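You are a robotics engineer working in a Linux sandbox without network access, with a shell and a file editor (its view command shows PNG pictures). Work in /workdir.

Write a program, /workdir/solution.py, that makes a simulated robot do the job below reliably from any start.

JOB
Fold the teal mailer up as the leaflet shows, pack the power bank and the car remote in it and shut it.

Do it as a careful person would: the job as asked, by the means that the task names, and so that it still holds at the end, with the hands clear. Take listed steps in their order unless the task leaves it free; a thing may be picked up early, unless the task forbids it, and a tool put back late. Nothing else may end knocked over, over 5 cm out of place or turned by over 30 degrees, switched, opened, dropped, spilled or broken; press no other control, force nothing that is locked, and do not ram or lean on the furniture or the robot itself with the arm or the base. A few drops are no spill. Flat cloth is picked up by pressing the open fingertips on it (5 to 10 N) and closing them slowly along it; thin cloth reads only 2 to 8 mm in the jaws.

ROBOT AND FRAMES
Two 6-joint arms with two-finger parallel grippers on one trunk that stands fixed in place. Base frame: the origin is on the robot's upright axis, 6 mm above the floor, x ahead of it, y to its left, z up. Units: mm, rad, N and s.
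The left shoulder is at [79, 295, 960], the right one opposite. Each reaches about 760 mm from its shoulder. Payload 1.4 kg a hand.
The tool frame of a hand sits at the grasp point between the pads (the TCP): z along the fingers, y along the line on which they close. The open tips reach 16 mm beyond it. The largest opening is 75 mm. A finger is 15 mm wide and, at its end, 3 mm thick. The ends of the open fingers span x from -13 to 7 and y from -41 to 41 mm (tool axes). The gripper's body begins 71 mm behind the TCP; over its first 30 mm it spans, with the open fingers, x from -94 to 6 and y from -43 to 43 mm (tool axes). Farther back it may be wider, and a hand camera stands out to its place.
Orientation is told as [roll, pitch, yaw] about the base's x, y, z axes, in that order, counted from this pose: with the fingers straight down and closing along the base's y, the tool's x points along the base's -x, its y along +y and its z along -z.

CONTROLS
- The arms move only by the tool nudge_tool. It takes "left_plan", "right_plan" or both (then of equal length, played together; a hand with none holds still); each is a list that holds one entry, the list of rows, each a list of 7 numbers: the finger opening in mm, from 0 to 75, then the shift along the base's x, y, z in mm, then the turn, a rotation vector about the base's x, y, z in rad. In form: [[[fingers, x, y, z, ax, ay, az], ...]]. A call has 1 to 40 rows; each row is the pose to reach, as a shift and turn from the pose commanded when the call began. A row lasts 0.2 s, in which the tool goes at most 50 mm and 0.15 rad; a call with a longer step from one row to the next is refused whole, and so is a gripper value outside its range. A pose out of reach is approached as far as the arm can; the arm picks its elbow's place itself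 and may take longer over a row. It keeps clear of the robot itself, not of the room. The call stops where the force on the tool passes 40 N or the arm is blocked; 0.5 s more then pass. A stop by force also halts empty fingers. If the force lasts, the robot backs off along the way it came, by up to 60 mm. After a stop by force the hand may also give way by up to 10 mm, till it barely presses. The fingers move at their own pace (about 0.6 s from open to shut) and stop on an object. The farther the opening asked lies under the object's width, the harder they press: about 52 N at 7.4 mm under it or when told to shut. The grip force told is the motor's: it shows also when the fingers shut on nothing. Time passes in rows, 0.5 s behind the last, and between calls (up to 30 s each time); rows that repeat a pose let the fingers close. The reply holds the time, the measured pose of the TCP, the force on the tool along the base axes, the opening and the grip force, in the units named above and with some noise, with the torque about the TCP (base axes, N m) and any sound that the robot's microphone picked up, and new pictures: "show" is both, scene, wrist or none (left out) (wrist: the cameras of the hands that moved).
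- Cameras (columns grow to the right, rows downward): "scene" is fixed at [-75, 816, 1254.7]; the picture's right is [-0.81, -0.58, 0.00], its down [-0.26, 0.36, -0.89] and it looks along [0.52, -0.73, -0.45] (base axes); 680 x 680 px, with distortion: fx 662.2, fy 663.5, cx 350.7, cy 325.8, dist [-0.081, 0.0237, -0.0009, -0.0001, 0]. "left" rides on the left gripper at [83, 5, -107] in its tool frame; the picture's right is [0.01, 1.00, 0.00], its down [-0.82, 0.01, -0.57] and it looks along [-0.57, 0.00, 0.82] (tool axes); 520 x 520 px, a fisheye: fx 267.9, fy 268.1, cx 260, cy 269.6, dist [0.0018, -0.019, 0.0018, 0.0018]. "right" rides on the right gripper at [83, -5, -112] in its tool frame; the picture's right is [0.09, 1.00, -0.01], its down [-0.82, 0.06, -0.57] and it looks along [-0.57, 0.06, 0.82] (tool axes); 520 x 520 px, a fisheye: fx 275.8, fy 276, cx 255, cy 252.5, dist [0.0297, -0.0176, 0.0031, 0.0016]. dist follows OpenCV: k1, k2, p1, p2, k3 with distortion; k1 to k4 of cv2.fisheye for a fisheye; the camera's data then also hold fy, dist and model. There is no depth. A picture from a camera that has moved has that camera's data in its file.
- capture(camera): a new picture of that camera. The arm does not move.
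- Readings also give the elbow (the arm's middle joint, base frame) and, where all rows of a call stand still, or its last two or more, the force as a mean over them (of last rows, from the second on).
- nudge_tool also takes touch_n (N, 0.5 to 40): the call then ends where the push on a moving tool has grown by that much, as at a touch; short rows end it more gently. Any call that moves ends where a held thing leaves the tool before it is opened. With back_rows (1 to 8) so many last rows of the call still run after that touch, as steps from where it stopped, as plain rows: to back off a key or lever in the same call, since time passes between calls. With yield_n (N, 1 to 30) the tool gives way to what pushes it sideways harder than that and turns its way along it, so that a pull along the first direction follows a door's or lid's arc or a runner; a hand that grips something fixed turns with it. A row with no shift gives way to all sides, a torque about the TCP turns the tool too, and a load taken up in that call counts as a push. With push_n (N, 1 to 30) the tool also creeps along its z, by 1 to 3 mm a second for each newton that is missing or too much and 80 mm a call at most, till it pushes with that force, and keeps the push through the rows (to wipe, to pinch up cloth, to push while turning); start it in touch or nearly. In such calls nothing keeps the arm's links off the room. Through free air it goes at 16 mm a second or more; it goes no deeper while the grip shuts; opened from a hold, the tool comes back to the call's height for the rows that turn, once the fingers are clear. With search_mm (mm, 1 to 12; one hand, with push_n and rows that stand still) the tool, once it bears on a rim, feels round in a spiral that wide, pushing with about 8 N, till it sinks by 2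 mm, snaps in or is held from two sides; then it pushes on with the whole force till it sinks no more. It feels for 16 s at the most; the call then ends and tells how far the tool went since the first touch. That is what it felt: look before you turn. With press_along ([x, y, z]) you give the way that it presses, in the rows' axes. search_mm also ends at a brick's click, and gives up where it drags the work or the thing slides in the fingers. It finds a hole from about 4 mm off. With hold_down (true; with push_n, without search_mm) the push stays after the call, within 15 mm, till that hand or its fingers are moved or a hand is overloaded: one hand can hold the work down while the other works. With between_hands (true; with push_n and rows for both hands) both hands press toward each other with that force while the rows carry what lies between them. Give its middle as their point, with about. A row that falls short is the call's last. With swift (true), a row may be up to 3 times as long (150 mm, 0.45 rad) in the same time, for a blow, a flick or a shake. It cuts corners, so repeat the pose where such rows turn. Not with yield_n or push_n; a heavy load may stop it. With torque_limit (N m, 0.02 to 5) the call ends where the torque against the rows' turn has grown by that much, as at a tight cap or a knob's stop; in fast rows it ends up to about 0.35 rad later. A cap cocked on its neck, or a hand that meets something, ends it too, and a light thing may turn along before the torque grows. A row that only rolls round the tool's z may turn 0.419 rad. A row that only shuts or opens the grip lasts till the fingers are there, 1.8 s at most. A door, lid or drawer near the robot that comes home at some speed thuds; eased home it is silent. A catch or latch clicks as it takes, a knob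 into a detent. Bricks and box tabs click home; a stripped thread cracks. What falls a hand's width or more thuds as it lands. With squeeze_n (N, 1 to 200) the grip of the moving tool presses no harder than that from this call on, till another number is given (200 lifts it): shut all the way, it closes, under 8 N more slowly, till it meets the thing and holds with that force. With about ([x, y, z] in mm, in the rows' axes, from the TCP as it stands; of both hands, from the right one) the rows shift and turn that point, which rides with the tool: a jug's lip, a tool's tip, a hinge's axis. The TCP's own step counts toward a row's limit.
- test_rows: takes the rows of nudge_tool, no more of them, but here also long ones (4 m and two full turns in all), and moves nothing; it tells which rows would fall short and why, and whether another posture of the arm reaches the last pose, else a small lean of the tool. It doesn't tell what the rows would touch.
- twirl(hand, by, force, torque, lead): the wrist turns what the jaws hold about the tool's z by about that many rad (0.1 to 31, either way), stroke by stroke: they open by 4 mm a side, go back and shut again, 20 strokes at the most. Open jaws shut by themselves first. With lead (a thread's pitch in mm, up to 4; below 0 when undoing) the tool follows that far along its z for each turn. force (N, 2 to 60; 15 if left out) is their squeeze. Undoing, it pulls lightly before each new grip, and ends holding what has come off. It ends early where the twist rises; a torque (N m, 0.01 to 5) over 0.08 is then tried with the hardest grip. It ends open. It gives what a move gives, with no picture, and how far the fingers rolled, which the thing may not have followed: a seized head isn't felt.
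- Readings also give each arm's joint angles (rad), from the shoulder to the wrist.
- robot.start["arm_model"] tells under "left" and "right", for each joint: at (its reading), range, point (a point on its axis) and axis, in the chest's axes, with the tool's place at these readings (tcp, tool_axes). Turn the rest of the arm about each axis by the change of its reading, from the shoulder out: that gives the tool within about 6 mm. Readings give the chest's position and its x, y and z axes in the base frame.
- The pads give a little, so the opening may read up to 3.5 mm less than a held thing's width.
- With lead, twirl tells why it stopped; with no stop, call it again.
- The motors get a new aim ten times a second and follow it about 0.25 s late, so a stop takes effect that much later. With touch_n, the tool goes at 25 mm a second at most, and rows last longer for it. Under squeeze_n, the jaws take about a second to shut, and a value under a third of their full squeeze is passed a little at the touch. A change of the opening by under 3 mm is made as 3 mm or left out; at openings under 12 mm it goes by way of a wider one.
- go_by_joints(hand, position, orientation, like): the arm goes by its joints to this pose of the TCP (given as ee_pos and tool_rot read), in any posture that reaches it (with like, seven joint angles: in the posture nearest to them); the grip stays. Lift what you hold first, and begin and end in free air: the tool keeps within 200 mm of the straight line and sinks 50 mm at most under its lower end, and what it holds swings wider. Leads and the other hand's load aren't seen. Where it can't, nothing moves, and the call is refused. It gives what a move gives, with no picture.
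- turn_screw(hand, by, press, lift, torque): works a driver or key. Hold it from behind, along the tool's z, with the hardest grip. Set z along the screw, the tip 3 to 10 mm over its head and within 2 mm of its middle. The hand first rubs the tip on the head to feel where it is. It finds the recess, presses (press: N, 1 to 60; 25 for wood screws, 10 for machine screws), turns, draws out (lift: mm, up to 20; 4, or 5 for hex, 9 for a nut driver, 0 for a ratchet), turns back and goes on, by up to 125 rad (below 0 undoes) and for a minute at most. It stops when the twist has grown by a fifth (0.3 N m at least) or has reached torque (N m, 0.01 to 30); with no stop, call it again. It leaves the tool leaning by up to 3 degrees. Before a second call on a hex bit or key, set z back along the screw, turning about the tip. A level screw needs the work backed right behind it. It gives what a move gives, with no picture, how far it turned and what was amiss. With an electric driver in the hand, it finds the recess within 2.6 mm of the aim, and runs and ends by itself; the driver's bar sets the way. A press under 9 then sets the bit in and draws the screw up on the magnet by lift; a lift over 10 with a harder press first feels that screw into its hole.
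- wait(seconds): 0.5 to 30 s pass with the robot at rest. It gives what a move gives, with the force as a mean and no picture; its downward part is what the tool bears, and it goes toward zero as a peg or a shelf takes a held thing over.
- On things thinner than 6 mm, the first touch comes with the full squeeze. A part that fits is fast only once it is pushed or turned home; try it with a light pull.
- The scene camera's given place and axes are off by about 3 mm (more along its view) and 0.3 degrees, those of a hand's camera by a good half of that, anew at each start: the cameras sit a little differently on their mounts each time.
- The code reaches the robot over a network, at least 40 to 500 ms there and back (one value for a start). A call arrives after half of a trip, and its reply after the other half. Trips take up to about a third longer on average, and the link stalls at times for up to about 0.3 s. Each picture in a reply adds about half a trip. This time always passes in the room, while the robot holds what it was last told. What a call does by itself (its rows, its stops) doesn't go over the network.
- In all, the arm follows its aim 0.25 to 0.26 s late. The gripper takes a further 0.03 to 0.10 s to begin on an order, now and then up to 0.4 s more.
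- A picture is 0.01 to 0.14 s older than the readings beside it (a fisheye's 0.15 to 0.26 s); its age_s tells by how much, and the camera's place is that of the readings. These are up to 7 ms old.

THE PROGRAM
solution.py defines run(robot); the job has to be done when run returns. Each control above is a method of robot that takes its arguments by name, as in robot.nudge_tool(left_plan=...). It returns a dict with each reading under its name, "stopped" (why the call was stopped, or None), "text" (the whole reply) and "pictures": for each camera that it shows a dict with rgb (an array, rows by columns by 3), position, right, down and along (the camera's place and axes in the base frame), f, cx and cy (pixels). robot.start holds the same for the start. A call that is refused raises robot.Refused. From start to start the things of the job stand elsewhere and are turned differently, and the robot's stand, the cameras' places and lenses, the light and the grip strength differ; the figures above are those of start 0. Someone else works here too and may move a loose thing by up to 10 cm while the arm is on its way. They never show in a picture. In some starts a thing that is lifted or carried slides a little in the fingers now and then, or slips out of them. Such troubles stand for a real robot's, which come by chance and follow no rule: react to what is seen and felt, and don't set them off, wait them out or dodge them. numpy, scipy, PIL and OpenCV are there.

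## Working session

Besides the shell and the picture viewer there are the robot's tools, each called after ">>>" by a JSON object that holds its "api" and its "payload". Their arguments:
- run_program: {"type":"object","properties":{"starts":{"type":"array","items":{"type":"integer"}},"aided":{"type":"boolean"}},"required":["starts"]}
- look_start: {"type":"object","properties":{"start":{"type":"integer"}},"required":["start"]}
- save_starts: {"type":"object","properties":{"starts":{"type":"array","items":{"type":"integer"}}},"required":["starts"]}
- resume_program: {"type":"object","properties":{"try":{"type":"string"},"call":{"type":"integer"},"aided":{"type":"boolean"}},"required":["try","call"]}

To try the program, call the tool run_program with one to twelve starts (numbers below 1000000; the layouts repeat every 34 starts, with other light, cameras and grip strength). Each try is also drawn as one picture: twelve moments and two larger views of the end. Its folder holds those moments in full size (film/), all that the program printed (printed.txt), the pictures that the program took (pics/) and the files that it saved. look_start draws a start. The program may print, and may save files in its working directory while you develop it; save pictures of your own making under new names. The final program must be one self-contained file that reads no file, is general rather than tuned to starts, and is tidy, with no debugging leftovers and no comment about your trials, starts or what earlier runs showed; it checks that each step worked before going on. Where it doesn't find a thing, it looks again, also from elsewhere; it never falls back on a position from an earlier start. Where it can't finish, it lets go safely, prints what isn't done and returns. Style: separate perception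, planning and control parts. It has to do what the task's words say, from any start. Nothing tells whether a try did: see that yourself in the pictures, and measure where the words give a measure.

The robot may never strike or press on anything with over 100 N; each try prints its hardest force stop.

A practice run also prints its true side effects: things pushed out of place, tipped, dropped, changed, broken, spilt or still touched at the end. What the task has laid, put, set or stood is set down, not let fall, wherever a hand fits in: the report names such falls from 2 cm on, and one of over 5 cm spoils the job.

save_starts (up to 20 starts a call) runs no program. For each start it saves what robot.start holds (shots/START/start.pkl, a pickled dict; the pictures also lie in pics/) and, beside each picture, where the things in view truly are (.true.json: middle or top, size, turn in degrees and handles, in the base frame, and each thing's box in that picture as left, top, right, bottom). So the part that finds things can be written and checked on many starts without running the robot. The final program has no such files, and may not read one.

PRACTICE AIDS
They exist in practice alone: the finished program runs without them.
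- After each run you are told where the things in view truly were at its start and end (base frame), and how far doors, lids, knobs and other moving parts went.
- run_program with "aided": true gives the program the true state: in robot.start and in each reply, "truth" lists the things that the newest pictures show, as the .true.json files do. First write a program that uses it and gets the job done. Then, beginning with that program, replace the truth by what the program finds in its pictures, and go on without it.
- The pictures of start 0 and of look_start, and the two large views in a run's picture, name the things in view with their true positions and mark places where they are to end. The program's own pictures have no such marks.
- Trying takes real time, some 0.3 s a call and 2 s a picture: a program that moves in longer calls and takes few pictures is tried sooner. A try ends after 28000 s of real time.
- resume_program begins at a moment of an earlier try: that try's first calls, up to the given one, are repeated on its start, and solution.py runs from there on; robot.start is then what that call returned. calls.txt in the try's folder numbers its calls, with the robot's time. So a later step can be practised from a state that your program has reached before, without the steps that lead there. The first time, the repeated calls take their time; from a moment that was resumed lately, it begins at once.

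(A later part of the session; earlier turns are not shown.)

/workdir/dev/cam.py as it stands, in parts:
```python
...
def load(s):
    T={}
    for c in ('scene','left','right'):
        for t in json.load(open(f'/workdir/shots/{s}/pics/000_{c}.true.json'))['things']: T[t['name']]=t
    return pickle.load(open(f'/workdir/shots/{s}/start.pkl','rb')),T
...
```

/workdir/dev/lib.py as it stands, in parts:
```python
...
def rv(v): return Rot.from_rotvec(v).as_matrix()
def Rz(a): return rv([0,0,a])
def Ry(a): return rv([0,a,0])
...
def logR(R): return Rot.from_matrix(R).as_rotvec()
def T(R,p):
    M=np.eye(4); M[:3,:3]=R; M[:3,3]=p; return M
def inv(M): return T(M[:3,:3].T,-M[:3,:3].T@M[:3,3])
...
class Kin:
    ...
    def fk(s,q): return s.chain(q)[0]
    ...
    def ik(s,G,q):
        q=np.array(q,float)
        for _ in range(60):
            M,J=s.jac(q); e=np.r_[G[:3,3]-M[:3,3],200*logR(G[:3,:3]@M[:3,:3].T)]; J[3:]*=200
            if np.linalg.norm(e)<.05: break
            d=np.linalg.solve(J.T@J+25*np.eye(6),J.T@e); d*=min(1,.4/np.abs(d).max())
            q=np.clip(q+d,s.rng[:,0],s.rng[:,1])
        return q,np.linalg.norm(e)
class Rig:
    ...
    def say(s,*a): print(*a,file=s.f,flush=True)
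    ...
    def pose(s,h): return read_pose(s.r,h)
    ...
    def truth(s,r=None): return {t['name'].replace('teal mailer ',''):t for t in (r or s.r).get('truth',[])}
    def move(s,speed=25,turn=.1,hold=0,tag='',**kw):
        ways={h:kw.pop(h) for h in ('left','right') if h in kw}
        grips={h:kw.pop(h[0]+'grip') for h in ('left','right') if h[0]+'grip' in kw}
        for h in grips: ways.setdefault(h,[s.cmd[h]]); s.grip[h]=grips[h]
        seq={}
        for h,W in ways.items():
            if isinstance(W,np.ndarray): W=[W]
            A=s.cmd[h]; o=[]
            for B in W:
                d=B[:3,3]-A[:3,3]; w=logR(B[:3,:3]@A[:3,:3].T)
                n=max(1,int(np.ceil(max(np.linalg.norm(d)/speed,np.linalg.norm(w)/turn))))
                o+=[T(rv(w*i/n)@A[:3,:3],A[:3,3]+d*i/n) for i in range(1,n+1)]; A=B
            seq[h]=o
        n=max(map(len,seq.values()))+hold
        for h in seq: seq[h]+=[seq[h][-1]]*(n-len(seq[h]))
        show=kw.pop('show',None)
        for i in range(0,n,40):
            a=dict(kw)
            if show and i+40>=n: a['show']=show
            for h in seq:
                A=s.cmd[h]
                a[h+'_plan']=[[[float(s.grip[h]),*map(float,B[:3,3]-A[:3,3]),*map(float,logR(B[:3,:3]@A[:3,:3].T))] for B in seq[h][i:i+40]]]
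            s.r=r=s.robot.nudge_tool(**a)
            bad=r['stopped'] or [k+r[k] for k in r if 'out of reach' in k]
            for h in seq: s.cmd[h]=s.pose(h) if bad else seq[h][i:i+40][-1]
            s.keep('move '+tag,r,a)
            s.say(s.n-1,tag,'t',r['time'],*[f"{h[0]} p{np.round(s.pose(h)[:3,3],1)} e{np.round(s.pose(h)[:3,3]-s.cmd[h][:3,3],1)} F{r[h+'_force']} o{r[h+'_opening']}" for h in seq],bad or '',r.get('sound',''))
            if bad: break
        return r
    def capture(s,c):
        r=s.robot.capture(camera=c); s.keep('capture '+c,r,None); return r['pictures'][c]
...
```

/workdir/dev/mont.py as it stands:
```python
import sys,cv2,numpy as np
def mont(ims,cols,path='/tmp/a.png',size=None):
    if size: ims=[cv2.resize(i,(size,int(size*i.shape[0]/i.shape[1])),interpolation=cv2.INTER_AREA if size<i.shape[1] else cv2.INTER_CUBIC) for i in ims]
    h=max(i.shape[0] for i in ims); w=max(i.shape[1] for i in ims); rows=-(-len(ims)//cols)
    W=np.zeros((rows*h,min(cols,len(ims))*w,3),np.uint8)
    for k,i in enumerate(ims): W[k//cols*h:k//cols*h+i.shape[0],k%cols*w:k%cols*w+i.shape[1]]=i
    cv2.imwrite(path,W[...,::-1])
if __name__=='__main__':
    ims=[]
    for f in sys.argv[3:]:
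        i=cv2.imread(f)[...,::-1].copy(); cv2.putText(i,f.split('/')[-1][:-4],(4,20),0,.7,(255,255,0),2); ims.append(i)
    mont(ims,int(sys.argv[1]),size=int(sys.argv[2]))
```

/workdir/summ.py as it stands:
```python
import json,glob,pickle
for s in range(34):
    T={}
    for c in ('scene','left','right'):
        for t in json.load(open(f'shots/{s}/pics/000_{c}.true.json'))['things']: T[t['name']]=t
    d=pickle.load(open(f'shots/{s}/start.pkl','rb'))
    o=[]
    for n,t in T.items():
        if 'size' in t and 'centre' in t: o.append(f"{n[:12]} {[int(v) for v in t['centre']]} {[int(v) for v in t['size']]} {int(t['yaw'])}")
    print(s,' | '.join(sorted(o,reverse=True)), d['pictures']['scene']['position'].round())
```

>>> {"api": "run_program", "payload": {"starts": [3]}}

```text
start 3: the program ran to its end; ended at 15 s after 10 calls; force stops 0; side effects: none; picture: runs/005_start3/film.png
truly, at the start (base frame, mm): teal mailer middle [375.0, -70.0, 751.0], turned -84.0 degrees; power bank middle [441.0, -447.0, 757.0], turned -145.0 degrees; teal mailer inside top [379.0, -69.0, 752.0], turned -84.0 degrees; car remote middle [339.0, 217.0, 757.0], turned -136.0 degrees; teal mailer left front ear middle [284.0, 29.0, 751.0], turned to -0.0 degrees (shut 90.0, open 0.0); teal mailer left wall top middle [358.0, 79.0, 751.0], turned to 0.0 degrees (shut 90.0, open 0.0); teal mailer left inner wall middle [355.0, 111.0, 751.0], turned to 0.0 degrees (shut 90.0, open 0.0); teal mailer left outer wall middle [362.0, 47.0, 751.0], turned to -0.0 degrees (shut 90.0, open 0.0); teal mailer right front ear middle [307.0, -186.0, 751.0], turned to -0.0 degrees (shut 90.0, open 0.0); teal mailer right wall top middle [392.0, -219.0, 751.0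], turned to 0.0 degrees (shut 90.0, open 0.0); teal mailer right outer wall middle [388.0, -187.0, 751.0], turned to -0.0 degrees (shut 90.0, open 0.0); teal mailer right inner wall middle [395.0, -250.0, 751.0], turned to 0.0 degrees (shut 90.0, open 0.0); teal mailer front wall middle [294.0, -79.0, 751.0], turned to 0.0 degrees (shut 90.0, open 0.0); teal mailer left back ear middle [443.0, 46.0, 751.0], turned to 0.0 degrees (shut 90.0, open 0.0); teal mailer right back ear middle [467.0, -168.0, 751.0], turned to 0.0 degrees (shut 90.0, open 0.0); teal mailer back wall middle [456.0, -61.0, 751.0], turned to -0.0 degrees (shut 90.0, open 0.0)
truly, at the end (base frame, mm): teal mailer middle [375.0, -70.0, 751.0], turned -84.0 degrees; power bank middle [441.0, -447.0, 757.0], turned -145.0 degrees; teal mailer inside top [379.0, -69.0, 752.0], turned -84.0 degrees; car remote middle [339.0, 217.0, 757.0], turned -136.0 degrees; teal mailer right front ear middle [307.0, -186.0, 751.0], turned to -0.0 degrees (shut 90.0, open 0.0); teal mailer right wall top middle [392.0, -219.0, 751.0], turned to 0.0 degrees (shut 90.0, open 0.0); teal mailer right outer wall middle [388.0, -187.0, 751.0], turned to -0.0 degrees (shut 90.0, open 0.0); teal mailer right inner wall middle [395.0, -250.0, 751.0], turned to 0.0 degrees (shut 90.0, open 0.0); teal mailer front wall middle [294.0, -79.0, 751.0], turned to 0.0 degrees (shut 90.0, open 0.0); teal mailer right back ear middle [467.0, -168.0, 751.0], turned to 0.0 degrees (shut 90.0, open 0.0); teal mailer back wall middle [456.0, -61.0, 751.0], turned to -0.0 degrees (shut 90.0, open 0.0); teal mailer right lid wing middle [547.0, -149.0, 751.0], turned to 0.0 degrees (shut 90.0, open 0.0); teal mailer left front ear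 middle [284.0, 29.0, 751.0], turned to -0.0 degrees (shut 90.0, open 0.0); teal mailer lid middle [536.0, -52.0, 751.0], turned to -0.0 degrees (shut 90.0, open 0.0); teal mailer left outer wall middle [362.0, 47.0, 751.0], turned to -0.0 degrees (shut 90.0, open 0.0); teal mailer left back ear middle [443.0, 46.0, 751.0], turned to 0.0 degrees (shut 90.0, open 0.0)
truly, parts that move: teal mailer left front ear turns from 90 (shut) to 0 (open) degrees: -0 at the start, -0 to -0 on the way, -0 at the end; teal mailer left wall top turns from 90 (shut) to 0 (open) degrees: 0 at the start, 0 to 0 on the way, 0 at the end; teal mailer left inner wall turns from 90 (shut) to 0 (open) degrees: 0 at the start, 0 to 0 on the way, 0 at the end; teal mailer left outer wall turns from 90 (shut) to 0 (open) degrees: -0 at the start, -0 to -0 on the way, -0 at the end; teal mailer right front ear turns from 90 (shut) to 0 (open) degrees: -0 at the start, -0 to -0 on the way, -0 at the end; teal mailer right wall top turns from 90 (shut) to 0 (open) degrees: 0 at the start, 0 to 0 on the way, 0 at the end; teal mailer right outer wall turns from 90 (shut) to 0 (open) degrees: -0 at the start, -0 to -0 on the way, -0 at the end; teal mailer right inner wall turns from 90 (shut) to 0 (open) degrees: 0 at the start, 0 to 0 on the way, 0 at the end
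```

```bash
cd /workdir; cut -c1-250 runs/005_start3/log.txt; python3 dev/mont.py 2 680 runs/005_start3/pics/00[1-9]_scene.png
```

```text
1  t 3.8 l p[ 306.3  508.1 1004.1] e[-0.2  0.5  0.9] F[-1.7, -0.8, -1.3] o75.0  
3  t 7.9 l p[ 306.8  508.2 1003.3] e[0.3 0.6 0.1] F[1.7, 0.9, 1.4] o75.0  
5  t 10.2 l p[ 306.1  507.8 1003.2] e[-0.4  0.2 -0. ] F[2.1, 0.6, 0.4] o0.0  
7  t 12.3 l p[ 306.   507.9 1003.1] e[-0.5  0.3 -0.1] F[-0.6, 0.1, -0.1] o35.0  
9  t 15.2 l p[ 306.6  507.5 1003.6] e[ 0.1 -0.1  0.4] F[-1.8, -0.5, -0.3] o75.0  
```

View /tmp/a.png

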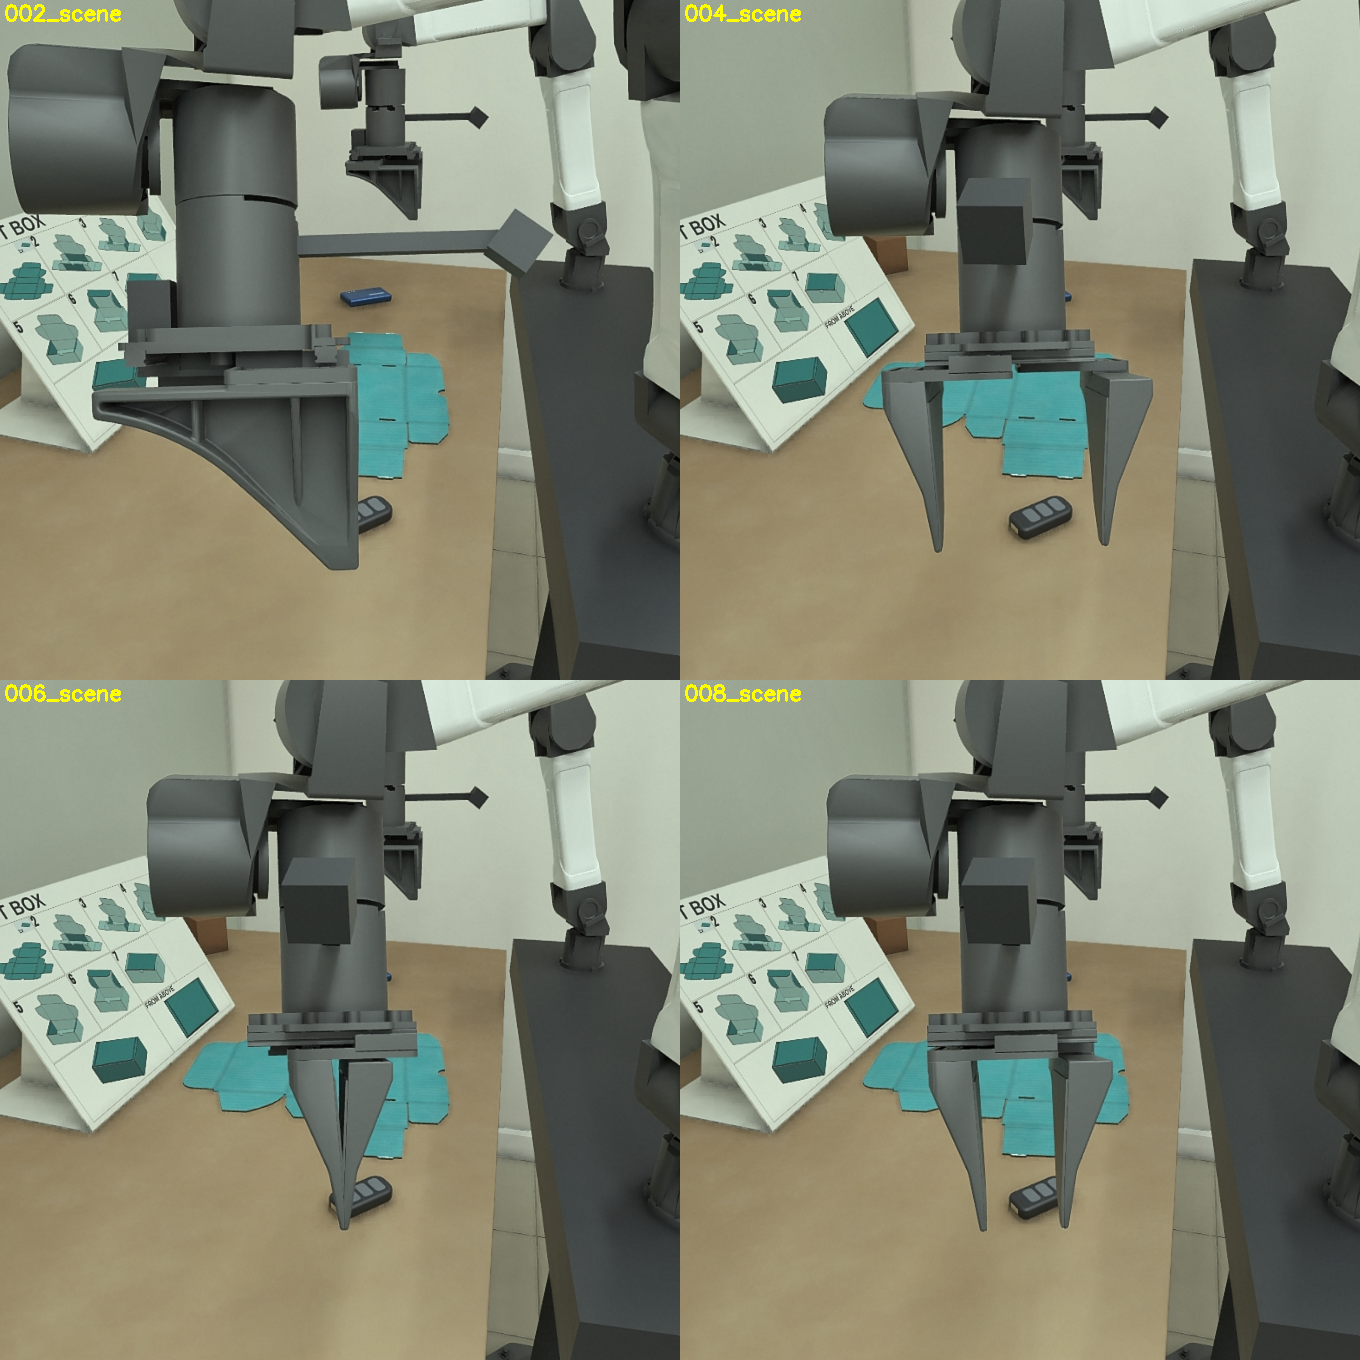

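```bash
cd /workdir
cat > dev/cal0.py <<'E'
from flat import *
from scipy.optimize import least_squares
D=pickle.load(open('/tmp/D.pkl','rb')); out={}
for k,V in D.items():
    K=Kin(V[0][3]); sig=np.array([.05]*6+[2,2,5]+[.003]*3)
    def res(z):
        x=z*sig;o=[]
        for (q,P,Pt,_,F) in V:
            Q=K.fk(q+x[:6])@inv(K.fk(q))@P@T(rv(x[9:12]),x[6:9])
            o.append(np.r_[(Pt-Q)[:3,3],200*logR(Pt[:3,:3]@Q[:3,:3].T)])
        return np.r_[np.ravel(o),z*.5]
    x=least_squares(res,np.zeros(12),loss='soft_l1').x*sig; out[int(k[0][-2:]),k[1]]=x; print(k,x.round(3))
pickle.dump(out,open('/workdir/dev/cal.pkl','wb'))
E
cd dev; python3 cal0.py; cat > exp.py <<'E'
from lib import *
import cam
TIP=np.array([1.5,0,16.])
def ori(az,tilt,roll):
    """hand leans toward azimuth az by tilt; roll 0: camera side (tool x) toward az (below), 180: away (above)"""
    az,tilt,roll=np.radians([az,tilt,roll])
    return Rz(az)@Ry(tilt)@Rz(roll)@np.diag([1.,-1,-1])
class Exp(Rig):
    def __init__(s,robot,start):
        super().__init__(robot)
        d,Tt=cam.load(start); s.K={h:Kin(d['arm_model'][h]) for h in s.cmd}
        c=pickle.load(open('/workdir/dev/cal.pkl','rb')); s.off={h:c[start,h][:6] for h in s.cmd}
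        s.z=np.mean(Tt['teal mailer']['foot_top_z']); s.dz={h:0 for h in s.cmd}
        s.frame()
    def frame(s):
        m=s.truth()['teal mailer']; s.M=T(Rz(np.radians(m['yaw'])),[*m['centre'][:2],s.z])
    def P(s,h,p,R,pt=TIP):
        G=s.M@T(R,np.array(p,float)+[0,0,s.dz[h]]-R@pt); q,e=s.K[h].ik(G,s.q(h))
        if e>1: s.say('IK miss',h,p,e,q.round(2))
        return s.K[h].fk(q-s.off[h])
    def tip(s,h,pt=TIP):
        q=s.q(h); K=s.K[h]
        return (inv(s.M)@K.fk(q+s.off[h])@inv(K.fk(q))@s.pose(h)@np.r_[pt,1])[:3]-[0,0,s.dz[h]]
    def go(s,h,ps,R,pt=TIP,grip=None,**kw):
        if np.ndim(ps)==1: ps=[ps]
        Rs=R if np.ndim(R)==3 else [R]*len(ps)
        if grip is not None: kw[h[0]+'grip']=grip
        r=s.move(**{h:[s.P(h,p,R,pt) for p,R in zip(ps,Rs)]},**kw)
        t=s.truth(); m=t.get('teal mailer')
        s.say(s.n-1,h[0],kw.get('tag',''),'aim',np.round(ps[-1],1),'tip',s.tip(h,pt).round(1),'F',(s.M[:3,:3].T@r[h+'_force']).round(1),'o',r[h+'_opening'],'|',m and ((inv(s.M)@np.r_[m['centre'],1])[:3].round().astype(int).tolist(),m['yaw'],m['tilt']),' '.join(''.join(w[0] for w in k.split())+'=%d'%v['now'] for k,v in t.items() if abs(v.get('now',0))>.5),*[f'{k}:{v}' for k,v in r.items() if 'sound' in k or 'heard' in k])
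        return r
E
python3 - <<'E'
s=open('lib.py').read()
a=s.index("            s.say(s.n-1,tag"); b=s.index("            if bad: break")
s=s[:a]+"            if bad: s.say(s.n-1,tag,'BAD',bad)\n"+s[b:]
open('lib.py','w').write(s)
E
cd ..; cat > solution.py <<'E'
import sys; sys.path.insert(0,'/workdir/dev')
from exp import *
def run(robot):
    g=Exp(robot,27); L,R='left','right'
    A=ori(180,30,0)
    g.go(L,[-50,10,60],A,grip=0,speed=40)
    for z in (10,6,3,0,-3,-6): g.go(L,[-50,10,z],A,speed=10,tag='hold')
    B=ori(-60,25,75)
    g.go(R,[30,-120,60],B,grip=0,speed=40)
    for z in (8,4,1,-1,-3): g.go(R,[30,-120,z],B,speed=10,tag='down')
    for y in (-114,-111,-108,-105): g.go(R,[30,y,-1],B,speed=3,tag='in')
    g.capture('scene'); g.capture(R)
    for a in (5,10,20,30,40,50,60):
        g.go(R,[30,-52.5-53*np.cos(np.radians(a)),53*np.sin(np.radians(a))],B,speed=3,tag='arc%d'%a)
    g.capture('scene'); g.capture(R)
    g.go(R,[30,-110,80],B,speed=10,tag='off')
    g.go(R,[30,-110,80],B,hold=25,tag='wait')
    g.capture('scene')
E
```

```text
('004_start27', 'left') [-0.027  0.035 -0.035  0.05  -0.002  0.043 -0.073 -1.682 -3.679 -0.001 -0.001 -0.   ]
('004_start27', 'right') [-0.005 -0.001  0.015 -0.015 -0.005 -0.005  0.875  4.414 -4.742  0.003 -0.004 -0.   ]
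('004_start14', 'left') [ 0.005 -0.016  0.043 -0.057 -0.011  0.006  1.034  0.841 -7.272 -0.005 -0.006 -0.   ]
('004_start14', 'right') [-0.023  0.03  -0.043  0.061 -0.021 -0.092 -0.698  0.27  -0.419 -0.003  0.004 -0.   ]
```

>>> {"api": "run_program", "payload": {"starts": [27], "aided": true}}

```text
start 27: the program ran to its end; ended at 43 s after 31 calls; force stops 0; side effects: post box is still touched; picture: runs/006_start27/film.png
truly, at the start (base frame, mm): teal mailer middle [452.0, -17.0, 734.0], turned -91.0 degrees; power bank middle [521.0, 287.0, 740.0], turned -98.0 degrees; teal mailer inside top [456.0, -17.0, 735.0], turned -91.0 degrees; car remote middle [495.0, -349.0, 741.0], turned -1.0 degrees; teal mailer left front ear middle [373.0, 91.0, 734.0], turned to -0.0 degrees (shut 90.0, open 0.0); teal mailer front wall middle [371.0, -17.0, 734.0], turned to 0.0 degrees (shut 90.0, open 0.0); teal mailer left outer wall middle [453.0, 100.0, 734.0], turned to -0.0 degrees (shut 90.0, open 0.0); teal mailer left wall top middle [454.0, 132.0, 734.0], turned to 0.0 degrees (shut 90.0, open 0.0); teal mailer right front ear middle [371.0, -124.0, 734.0], turned to -0.0 degrees (shut 90.0, open 0.0); teal mailer left inner wall middle [454.0, 164.0, 734.0], turned to 0.0 degrees (shut 90.0, open 0.0); teal mailer right outer wall middle [451.0, -135.0, 734.0], turned to -0.0 degrees (shut 90.0, open 0.0); teal mailer right wall top middle [451.0, -167.0, 734.0], turned to 0.0 degrees (shut 90.0, open 0.0); teal mailer right inner wall middle [450.0, -199.0, 734.0], turned to 0.0 degrees (shut 90.0, open 0.0); teal mailer left back ear middle [533.0, 90.0, 734.0], turned to 0.0 degrees (shut 90.0, open 0.0); teal mailer back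 wall middle [534.0, -18.0, 734.0], turned to -0.0 degrees (shut 90.0, open 0.0); teal mailer right back ear middle [531.0, -126.0, 734.0], turned to 0.0 degrees (shut 90.0, open 0.0)
truly, at the end (base frame, mm): teal mailer middle [453.0, -18.0, 734.0], turned -91.0 degrees; power bank middle [521.0, 287.0, 740.0], turned -98.0 degrees; teal mailer inside top [457.0, -18.0, 735.0], turned -91.0 degrees; car remote middle [495.0, -349.0, 741.0], turned -1.0 degrees; teal mailer left outer wall middle [454.0, 100.0, 734.0], turned to 0.0 degrees (shut 90.0, open 0.0); teal mailer left back ear middle [534.0, 89.0, 734.0], turned to 0.0 degrees (shut 90.0, open 0.0); teal mailer left wall top middle [454.0, 132.0, 734.0], turned to -0.0 degrees (shut 90.0, open 0.0); teal mailer back wall middle [534.0, -19.0, 734.0], turned to 0.0 degrees (shut 90.0, open 0.0); teal mailer left front ear middle [374.0, 91.0, 734.0], turned to 0.0 degrees (shut 90.0, open 0.0); teal mailer front wall middle [372.0, -17.0, 734.0], turned to 0.0 degrees (shut 90.0, open 0.0); teal mailer left inner wall middle [455.0, 164.0, 734.0], turned to -0.0 degrees (shut 90.0, open 0.0); teal mailer right front ear middle [372.0, -125.0, 734.0], turned to 0.0 degrees (shut 90.0, open 0.0); teal mailer left lid wing middle [616.0, 79.0, 734.0], turned to 0.0 degrees (shut 90.0, open 0.0); teal mailer lid middle [614.0, -19.0, 734.0], turned to -0.0 degrees (shut 90.0, open 0.0); teal mailer right outer wall middle [452.0, -135.0, 734.0], turned to -0.0 degrees (shut 90.0, open 0.0); teal mailer right back ear middle [532.0, -127.0, 734.0], turned to 0.0 degrees (shut 90.0, open 0.0)
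truly, parts that move: teal mailer left front ear turns from 90 (shut) to 0 (open) degrees: -0 at the start, -0 to -0 on the way, 0 at the end; teal mailer front wall turns from 90 (shut) to 0 (open) degrees: 0 at the start, 0 to 0 on the way, 0 at the end; teal mailer left outer wall turns from 90 (shut) to 0 (open) degrees: -0 at the start, -0 to -0 on the way, 0 at the end; teal mailer left wall top turns from 90 (shut) to 0 (open) degrees: 0 at the start, 0 to 0 on the way, -0 at the end; teal mailer right front ear turns from 90 (shut) to 0 (open) degrees: -0 at the start, -0 to -0 on the way, 0 at the end; teal mailer left inner wall turns from 90 (shut) to 0 (open) degrees: 0 at the start, 0 to 0 on the way, -0 at the end; teal mailer right outer wall turns from 90 (shut) to 0 (open) degrees: -0 at the start, -0 to -0 on the way, -0 at the end; teal mailer right wall top turns from 90 (shut) to 0 (open) degrees: 0 at the start, 0 to 0 on the way, -0 at the end
```

```bash
cd /workdir; d=$(ls -d runs/* | tail -1); cut -c1-250 $d/log.txt; python3 dev/mont.py 3 520 $(ls $d/pics/*.png | grep -v 000_)
```

```text
1 l  aim [-50  10  60] tip [-50.9   9.9  61. ] F [-1.4 -1.8  0.7] o 0.0 | ([0, 0, 0], -91.0, 0) 
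2 l hold aim [-50  10  10] tip [-51.1   9.2  11. ] F [-1.9 -3.5  1.2] o 0.0 | ([0, 0, 0], -91.0, 0) 
3 l hold aim [-50  10   6] tip [-51.4   9.7   7.1] F [-0.3 -0.7  1.8] o 0.0 | ([0, 0, 0], -91.0, 0) 
4 l hold aim [-50  10   3] tip [-51.5   9.5   3.8] F [ 1.5  2.9 -0.2] o 0.0 | ([0, 0, 0], -91.0, 0) 
5 l hold aim [-50  10   0] tip [-51.7   9.1   0.9] F [-1.1 -2.8  0.7] o 0.0 | ([0, 0, 0], -91.0, 0) 
6 l hold aim [-50  10  -3] tip [-50.5   9.   -0.4] F [-3.  -4.2  7.5] o 0.0 | ([1, 1, 0], -91.0, 0) 
7 l hold aim [-50  10  -6] tip [-50.    8.4  -1. ] F [-2.6 -4.  10.6] o 0.0 | ([1, 1, 0], -91.0, 0) 
8 r  aim [  30 -120   60] tip [  28.6 -120.1   61.1] F [0.8 0.  1.5] o 0.0 | ([1, 1, 0], -91.0, 0) 
9 r down aim [  30 -120    8] tip [  30.3 -120.     9.5] F [ 0.6 -0.1  1.2] o 0.0 | ([1, 1, 0], -91.0, 0) 
10 r down aim [  30 -120    4] tip [  31.1 -119.9    4.6] F [ 0.  -0.6  0.4] o 0.0 | ([1, 1, 0], -91.0, 0) 
11 r down aim [  30 -120    1] tip [  30.2 -120.4    2.4] F [0.6 0.3 1. ] o 0.0 | ([1, 1, 0], -91.0, 0) 
12 r down aim [  30 -120   -1] tip [  30.  -120.4    0.1] F [-0.1 -0.9  1. ] o 0.0 | ([1, 1, 0], -91.0, 0) 
13 r down aim [  30 -120   -3] tip [  30.8 -119.8   -0.9] F [ 1.2 -2.6  6.2] o 0.0 | ([1, 1, 0], -91.0, 0) 
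14 r in aim [  30 -114   -1] tip [  31.6 -119.    -1.1] F [ 1.1 -8.4 10.3] o 0.0 | ([1, 1, 0], -91.0, 0) 
15 r in aim [  30 -111   -1] tip [  31.8 -118.7   -1.3] F [-0.2 -9.9 15.1] o 0.0 | ([1, 1, 0], -91.0, 0) 
16 r in aim [  30 -108   -1] tip [  32.2 -118.3   -1.9] F [  1.3 -13.7  19.3] o 0.0 | ([1, 1, 0], -91.0, 0) 
17 r in aim [  30 -105   -1] tip [  32.4 -118.1   -1.9] F [  0.3 -13.   20. ] o 0.0 | ([1, 1, 0], -91.0, 0) 
20 r arc5 aim [  30.  -105.3    4.6] tip [  32.3 -110.5    2.6] F [-1.3 -0.  -0.1] o 0.0 | ([1, 1, 0], -91.0, 0) 
21 r arc10 aim [  30.  -104.7    9.2] tip [  29.1 -105.1    8.9] F [ 0.5  0.3 -1.9] o 0.0 | ([1, 1, 0], -91.0, 0) 
22 r arc20 aim [  30.  -102.3   18.1] tip [  29.4 -102.8   16.5] F [ 1.2  0.  -0.9] o 0.0 | ([1, 1, 0], -91.0, 0) 
23 r arc30 aim [ 30.  -98.4  26.5] tip [ 29.3 -99.7  24.8] F [-0.2 -0.  -0.8] o 0.0 | ([1, 1, 0], -91.0, 0) 
24 r arc40 aim [ 30.  -93.1  34.1] tip [ 29.5 -93.7  32.6] F [-0.3  0.1 -1. ] o 0.0 | ([1, 1, 0], -91.0, 0) 
25 r arc50 aim [ 30.  -86.6  40.6] tip [ 29.3 -86.4  40. ] F [-0.9  0.7 -1.7] o 0.0 | ([1, 1, 0], -91.0, 0) 
26 r arc60 aim [ 30.  -79.   45.9] tip [ 30.8 -78.3  44.7] F [-0.3  0.2 -0.5] o 0.0 | ([1, 1, 0], -91.0, 0) 
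29 r off aim [  30 -110   80] tip [  30.  -108.6   79.5] F [-1.   0.7 -1.2] o 0.0 | ([1, 1, 0], -91.0, 0) 
30 r wait aim [  30 -110   80] tip [  29.5 -109.6   80. ] F [-0.4  0.2 -0.7] o 0.0 | ([1, 1, 0], -91.0, 0) 
```

View /tmp/a.png

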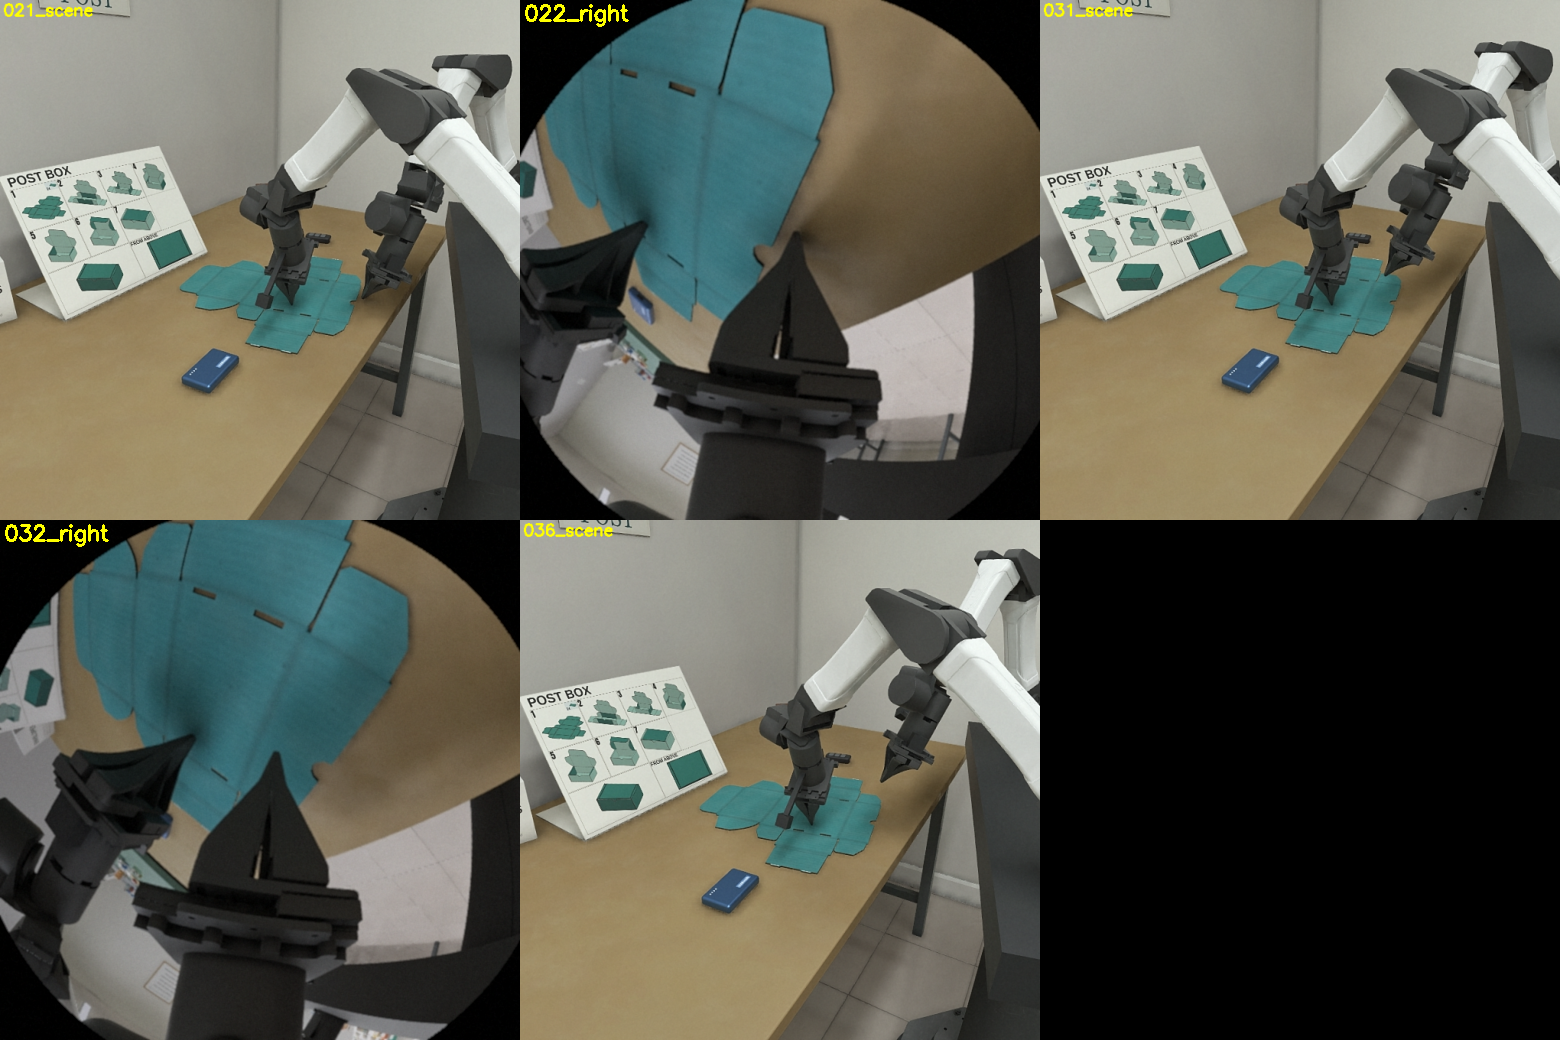

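```bash
cd /workdir; cat >> dev/exp.py <<'E'
    def servo(s,h,p,R,pt=TIP,tol=.5,n=5,**kw):
        p=np.array(p,float); b=np.zeros(3)
        for i in range(n):
            s.move(**{h:s.P(h,p+b,R,pt)},**kw); e=p-s.tip(h,pt)
            if np.abs(e).max()<tol: break
            b+=e*.7
        s.say(s.n-1,h[0],'servo',p,'tip',s.tip(h,pt).round(1),'bias',b.round(1),i); return b
E
cat > show.sh <<'E'
#!/bin/bash
# show.sh [cols size glob]
d=$(ls -d /workdir/runs/* | tail -1); cut -c1-260 $d/log.txt | sed 's/  */ /g; s/\[ /[/g; s/ \]/]/g'; grep -A12 Traceback $d/printed.txt | tail -8
python3 /workdir/dev/mont.py ${1:-3} ${2:-450} $(ls $d/pics/*${3}*.png | grep -v /000_)
E
chmod +x show.sh; sed -i '1s|.*|#!/usr/bin/env bash|' show.sh; cat > solution.py <<'E'
import sys; sys.path.insert(0,'/workdir/dev')
from exp import *
def run(robot):
    g=Exp(robot,27); L,R='left','right'
    A=ori(180,40,0)
    g.go(L,[-50,30,60],A,grip=0,speed=40)
    for z in (10,-6): g.go(L,[-50,30,z],A,speed=10,tag='hold')
    B=ori(-70,35,75)
    g.go(R,[30,-115,60],B,grip=0,speed=40)
    g.go(R,[30,-115,6],B,speed=20)
    b=g.servo(R,[30,-114,.3],B)
    for y in (-111,-108,-105): g.go(R,b+[30,y,.3],B,speed=3,tag='in')
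    g.capture(R)
    for a in (5,10,20,30,45,60):
        g.go(R,b+[30,-52.5-53*np.cos(np.radians(a)),53*np.sin(np.radians(a))],B,speed=3,tag='arc%d'%a)
    g.capture(R)
    g.go(R,[30,-110,80],B,speed=10,tag='off')
    g.go(R,[30,-110,80],B,hold=25,tag='wait')
    g.capture('scene')
E
```

```text
(no output)
```

>>> {"api": "run_program", "payload": {"starts": [27], "aided": true}}

```text
start 27: the program ran to its end; ended at 35 s after 22 calls; force stops 0; side effects: post box is still touched; picture: runs/007_start27/film.png
truly, at the start (base frame, mm): teal mailer middle [452.0, -17.0, 734.0], turned -91.0 degrees; power bank middle [521.0, 287.0, 740.0], turned -98.0 degrees; teal mailer inside top [456.0, -17.0, 735.0], turned -91.0 degrees; car remote middle [495.0, -349.0, 741.0], turned -1.0 degrees; teal mailer left front ear middle [373.0, 91.0, 734.0], turned to -0.0 degrees (shut 90.0, open 0.0); teal mailer front wall middle [371.0, -17.0, 734.0], turned to 0.0 degrees (shut 90.0, open 0.0); teal mailer left outer wall middle [453.0, 100.0, 734.0], turned to -0.0 degrees (shut 90.0, open 0.0); teal mailer left wall top middle [454.0, 132.0, 734.0], turned to 0.0 degrees (shut 90.0, open 0.0); teal mailer right front ear middle [371.0, -124.0, 734.0], turned to -0.0 degrees (shut 90.0, open 0.0); teal mailer left inner wall middle [454.0, 164.0, 734.0], turned to 0.0 degrees (shut 90.0, open 0.0); teal mailer right outer wall middle [451.0, -135.0, 734.0], turned to -0.0 degrees (shut 90.0, open 0.0); teal mailer right wall top middle [451.0, -167.0, 734.0], turned to 0.0 degrees (shut 90.0, open 0.0); teal mailer right inner wall middle [450.0, -199.0, 734.0], turned to 0.0 degrees (shut 90.0, open 0.0); teal mailer left back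 ear middle [533.0, 90.0, 734.0], turned to 0.0 degrees (shut 90.0, open 0.0); teal mailer back wall middle [534.0, -18.0, 734.0], turned to -0.0 degrees (shut 90.0, open 0.0); teal mailer right back ear middle [531.0, -126.0, 734.0], turned to 0.0 degrees (shut 90.0, open 0.0)
truly, at the end (base frame, mm): teal mailer middle [454.0, -19.0, 734.0], turned -90.0 degrees; power bank middle [521.0, 287.0, 740.0], turned -98.0 degrees; teal mailer inside top [458.0, -19.0, 735.0], turned -90.0 degrees; car remote middle [495.0, -349.0, 741.0], turned -1.0 degrees; teal mailer left outer wall middle [453.0, 99.0, 734.0], turned to 0.0 degrees (shut 90.0, open 0.0); teal mailer left back ear middle [534.0, 90.0, 734.0], turned to 0.0 degrees (shut 90.0, open 0.0); teal mailer back wall middle [536.0, -18.0, 734.0], turned to 0.0 degrees (shut 90.0, open 0.0); teal mailer left wall top middle [453.0, 131.0, 734.0], turned to -0.0 degrees (shut 90.0, open 0.0); teal mailer front wall middle [373.0, -19.0, 734.0], turned to 0.0 degrees (shut 90.0, open 0.0); teal mailer left front ear middle [373.0, 89.0, 734.0], turned to 0.0 degrees (shut 90.0, open 0.0); teal mailer left inner wall middle [453.0, 163.0, 734.0], turned to -0.0 degrees (shut 90.0, open 0.0); teal mailer right front ear middle [375.0, -127.0, 734.0], turned to 0.0 degrees (shut 90.0, open 0.0); teal mailer left lid wing middle [615.0, 80.0, 734.0], turned to 0.0 degrees (shut 90.0, open 0.0); teal mailer lid middle [616.0, -18.0, 734.0], turned to 0.0 degrees (shut 90.0, open 0.0); teal mailer right back ear middle [535.0, -126.0, 734.0], turned to 0.0 degrees (shut 90.0, open 0.0); teal mailer right outer wall middle [455.0, -136.0, 734.0], turned to -0.0 degrees (shut 90.0, open 0.0)
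truly, parts that move: teal mailer left front ear turns from 90 (shut) to 0 (open) degrees: -0 at the start, -0 to -0 on the way, 0 at the end; teal mailer front wall turns from 90 (shut) to 0 (open) degrees: 0 at the start, 0 to 0 on the way, 0 at the end; teal mailer left outer wall turns from 90 (shut) to 0 (open) degrees: -0 at the start, -0 to -0 on the way, 0 at the end; teal mailer left wall top turns from 90 (shut) to 0 (open) degrees: 0 at the start, 0 to 0 on the way, -0 at the end; teal mailer right front ear turns from 90 (shut) to 0 (open) degrees: -0 at the start, -0 to -0 on the way, 0 at the end; teal mailer left inner wall turns from 90 (shut) to 0 (open) degrees: 0 at the start, 0 to 0 on the way, -0 at the end; teal mailer right outer wall turns from 90 (shut) to 0 (open) degrees: -0 at the start, -0 to -0 on the way, -0 at the end; teal mailer right wall top turns from 90 (shut) to 0 (open) degrees: 0 at the start, 0 to 0 on the way, -0 at the end
```

```bash
cd /workdir; bash show.sh
```

```text
1 l aim [-50 30 60] tip [-50.8 30.6 61.] F [-1. -1.8 0.7] o 0.0 | ([0, 0, 0], -91.0, 0) 
2 l hold aim [-50 30 10] tip [-50.4 29.7 11.5] F [-0.9 -0.7 2.] o 0.0 | ([0, 0, 0], -91.0, 0) 
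3 l hold aim [-50 30 -6] tip [-48.8 28.1 -0.2] F [-0.8 -0.4 7.6] o 0.0 | ([0, 0, 0], -91.0, 0) 
4 r aim [30 -115 60] tip [31.7 -115.4 60.4] F [-1.8 -0. -0.7] o 0.0 | ([0, 0, 0], -91.0, 0) 
5 r aim [30 -115 6] tip [29.3 -112.5 7.1] F [0. -1.5 1.1] o 0.0 | ([0, 0, 0], -91.0, 0) 
8 r servo [30. -114. 0.3] tip [30.4 -113.9 0.6] bias [-0.6 -2.3 -0.8] 2
9 r in aim [29.4 -113.3 -0.5] tip [31.3 -112.5 0.2] F [1.4 -3.8 3.9] o 0.0 | ([1, 0, 0], -91.0, 0) 
10 r in aim [29.4 -110.3 -0.5] tip [31.8 -111.8 -0.1] F [1.9 -5.6 6.9] o 0.0 | ([1, 0, 0], -91.0, 0) 
11 r in aim [29.4 -107.3 -0.5] tip [31.5 -110.7 -0.2] F [1. -9. 8.6] o 0.0 | ([1, 1, 0], -90.0, 0) 
13 r arc5 aim [29.4 -107.6 3.8] tip [30.9 -108.9 2.7] F [0.3 -0.4 -2.1] o 0.0 | ([2, 2, 0], -90.0, 0) 
14 r arc10 aim [29.4 -107. 8.4] tip [29. -106.5 9.] F [-2.1 0.7 -1.2] o 0.0 | ([2, 2, 0], -90.0, 0) 
15 r arc20 aim [29.4 -104.6 17.3] tip [29.9 -104. 16.5] F [-0.2 -0.3 -0.5] o 0.0 | ([2, 2, 0], -90.0, 0) 
16 r arc30 aim [29.4 -100.7 25.7] tip [30.1 -100.3 24.8] F [0.2 -0.2 -0.6] o 0.0 | ([2, 2, 0], -90.0, 0) 
17 r arc45 aim [29.4 -92.3 36.7] tip [29.4 -92.4 36.2] F [-1.1 -0.4 -0.4] o 0.0 | ([2, 2, 0], -90.0, 0) 
18 r arc60 aim [29.4 -81.3 45.1] tip [28.4 -81.6 44.] F [-0.2 -0.3 -0.9] o 0.0 | ([2, 2, 0], -90.0, 0) 
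20 r off aim [30 -110 80] tip [28. -109.4 80.] F [-0.2 0.8 -0.8] o 0.0 | ([2, 2, 0], -90.0, 0) 
21 r wait aim [30 -110 80] tip [28. -109.4 80.] F [-0.9 0.7 -1.3] o 0.0 | ([2, 2, 0], -90.0, 0) 
```

```bash
cd /workdir; cat > solution.py <<'E'
import sys; sys.path.insert(0,'/workdir/dev')
from exp import *
def run(robot):
    g=Exp(robot,27); L,R='left','right'
    A=ori(180,45,0)
    g.go(L,[-50,30,60],A,grip=0,speed=40)
    for z in (10,-8): g.go(L,[-50,30,z],A,speed=10,tag='hold')
    ang=lambda: g.truth()['front wall']['now']
    for tilt,o in ((15,36),(30,30),(50,20),(8,60)):
        g.frame()
        B=ori(-90,tilt,90); pt=np.array([1.5,0,16]); sg=np.sign(B[1,1]); pt[1]=-sg*o/2
        g.go(R,[30,-116,30],B,pt,grip=o,speed=40,tag='tilt%d'%tilt)
        g.go(R,[30,-116,6],B,pt,speed=20)
        b=g.servo(R,[30,-114,.5],B,pt)
        for y in (-110,-106): g.go(R,b+[30,y,1],B,pt,speed=3,tag='in')
        g.capture(R)
        arc=lambda a,r:np.array([30,-52.5-r*np.cos(np.radians(a)),r*np.sin(np.radians(a))])
        for a in (5,10,20):
            g.go(R,b+arc(a,53),B,pt,speed=3,tag='arc%d'%a)
        if ang()>5: break
    else: return
    for a in (30,45): g.go(R,b+arc(a,53),B,pt,speed=3,tag='arc%d'%a)
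    g.capture(R)
    B=ori(-90,35,90)
    g.go(R,arc(45,45),B,pt,speed=3,tag='in')
    g.go(R,arc(45,70),B,pt,speed=3,tag='out')
    g.go(R,[30,-110,80],B,pt,speed=10,tag='off')
    g.go(R,[30,-110,80],B,pt,hold=25,tag='wait')
    g.capture('scene')
E
```

```text
(no output)
```

>>> {"api": "run_program", "payload": {"starts": [27], "aided": true}}

```text
start 27: the program ran to its end; ended at 57 s after 50 calls; force stops 0; side effects: post box is still touched; picture: runs/008_start27/film.png
truly, at the start (base frame, mm): teal mailer middle [452.0, -17.0, 734.0], turned -91.0 degrees; power bank middle [521.0, 287.0, 740.0], turned -98.0 degrees; teal mailer inside top [456.0, -17.0, 735.0], turned -91.0 degrees; car remote middle [495.0, -349.0, 741.0], turned -1.0 degrees; teal mailer left front ear middle [373.0, 91.0, 734.0], turned to -0.0 degrees (shut 90.0, open 0.0); teal mailer front wall middle [371.0, -17.0, 734.0], turned to 0.0 degrees (shut 90.0, open 0.0); teal mailer left outer wall middle [453.0, 100.0, 734.0], turned to -0.0 degrees (shut 90.0, open 0.0); teal mailer left wall top middle [454.0, 132.0, 734.0], turned to 0.0 degrees (shut 90.0, open 0.0); teal mailer right front ear middle [371.0, -124.0, 734.0], turned to -0.0 degrees (shut 90.0, open 0.0); teal mailer left inner wall middle [454.0, 164.0, 734.0], turned to 0.0 degrees (shut 90.0, open 0.0); teal mailer right outer wall middle [451.0, -135.0, 734.0], turned to -0.0 degrees (shut 90.0, open 0.0); teal mailer right wall top middle [451.0, -167.0, 734.0], turned to 0.0 degrees (shut 90.0, open 0.0); teal mailer right inner wall middle [450.0, -199.0, 734.0], turned to 0.0 degrees (shut 90.0, open 0.0); teal mailer left back ear middle [533.0, 90.0, 734.0], turned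 to 0.0 degrees (shut 90.0, open 0.0); teal mailer back wall middle [534.0, -18.0, 734.0], turned to -0.0 degrees (shut 90.0, open 0.0); teal mailer right back ear middle [531.0, -126.0, 734.0], turned to 0.0 degrees (shut 90.0, open 0.0)
truly, at the end (base frame, mm): teal mailer middle [461.0, -22.0, 734.0], turned -86.0 degrees; power bank middle [521.0, 287.0, 740.0], turned -98.0 degrees; teal mailer inside top [465.0, -21.0, 735.0], turned -86.0 degrees; car remote middle [495.0, -349.0, 741.0], turned -1.0 degrees; teal mailer front wall middle [380.0, -27.0, 734.0], turned to 0.0 degrees (shut 90.0, open 0.0); teal mailer left outer wall middle [453.0, 96.0, 734.0], turned to 0.0 degrees (shut 90.0, open 0.0); teal mailer left back ear middle [533.0, 91.0, 734.0], turned to 0.0 degrees (shut 90.0, open 0.0); teal mailer back wall middle [542.0, -16.0, 734.0], turned to 0.0 degrees (shut 90.0, open 0.0); teal mailer right front ear middle [388.0, -135.0, 734.0], turned to 0.0 degrees (shut 90.0, open 0.0); teal mailer left wall top middle [451.0, 128.0, 734.0], turned to -0.0 degrees (shut 90.0, open 0.0); teal mailer right outer wall middle [469.0, -139.0, 734.0], turned to -0.0 degrees (shut 90.0, open 0.0); teal mailer left front ear middle [374.0, 81.0, 734.0], turned to 0.0 degrees (shut 90.0, open 0.0); teal mailer left inner wall middle [449.0, 160.0, 734.0], turned to -0.0 degrees (shut 90.0, open 0.0); teal mailer left lid wing middle [616.0, 87.0, 734.0], turned to 0.0 degrees (shut 90.0, open 0.0); teal mailer lid middle [622.0, -11.0, 734.0], turned to 0.0 degrees (shut 90.0, open 0.0); teal mailer right wall top middle [471.0, -171.0, 734.0], turned to 0.0 degrees (shut 90.0, open 0.0)
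truly, parts that move: teal mailer left front ear turns from 90 (shut) to 0 (open) degrees: -0 at the start, -0 to -0 on the way, 0 at the end; teal mailer front wall turns from 90 (shut) to 0 (open) degrees: 0 at the start, 0 to 0 on the way, 0 at the end; teal mailer left outer wall turns from 90 (shut) to 0 (open) degrees: -0 at the start, -0 to -0 on the way, 0 at the end; teal mailer left wall top turns from 90 (shut) to 0 (open) degrees: 0 at the start, 0 to 0 on the way, -0 at the end; teal mailer right front ear turns from 90 (shut) to 0 (open) degrees: -0 at the start, -0 to -0 on the way, 0 at the end; teal mailer left inner wall turns from 90 (shut) to 0 (open) degrees: 0 at the start, 0 to 0 on the way, -0 at the end; teal mailer right outer wall turns from 90 (shut) to 0 (open) degrees: -0 at the start, -0 to -0 on the way, -0 at the end; teal mailer right wall top turns from 90 (shut) to 0 (open) degrees: 0 at the start, 0 to 0 on the way, 0 at the end
```

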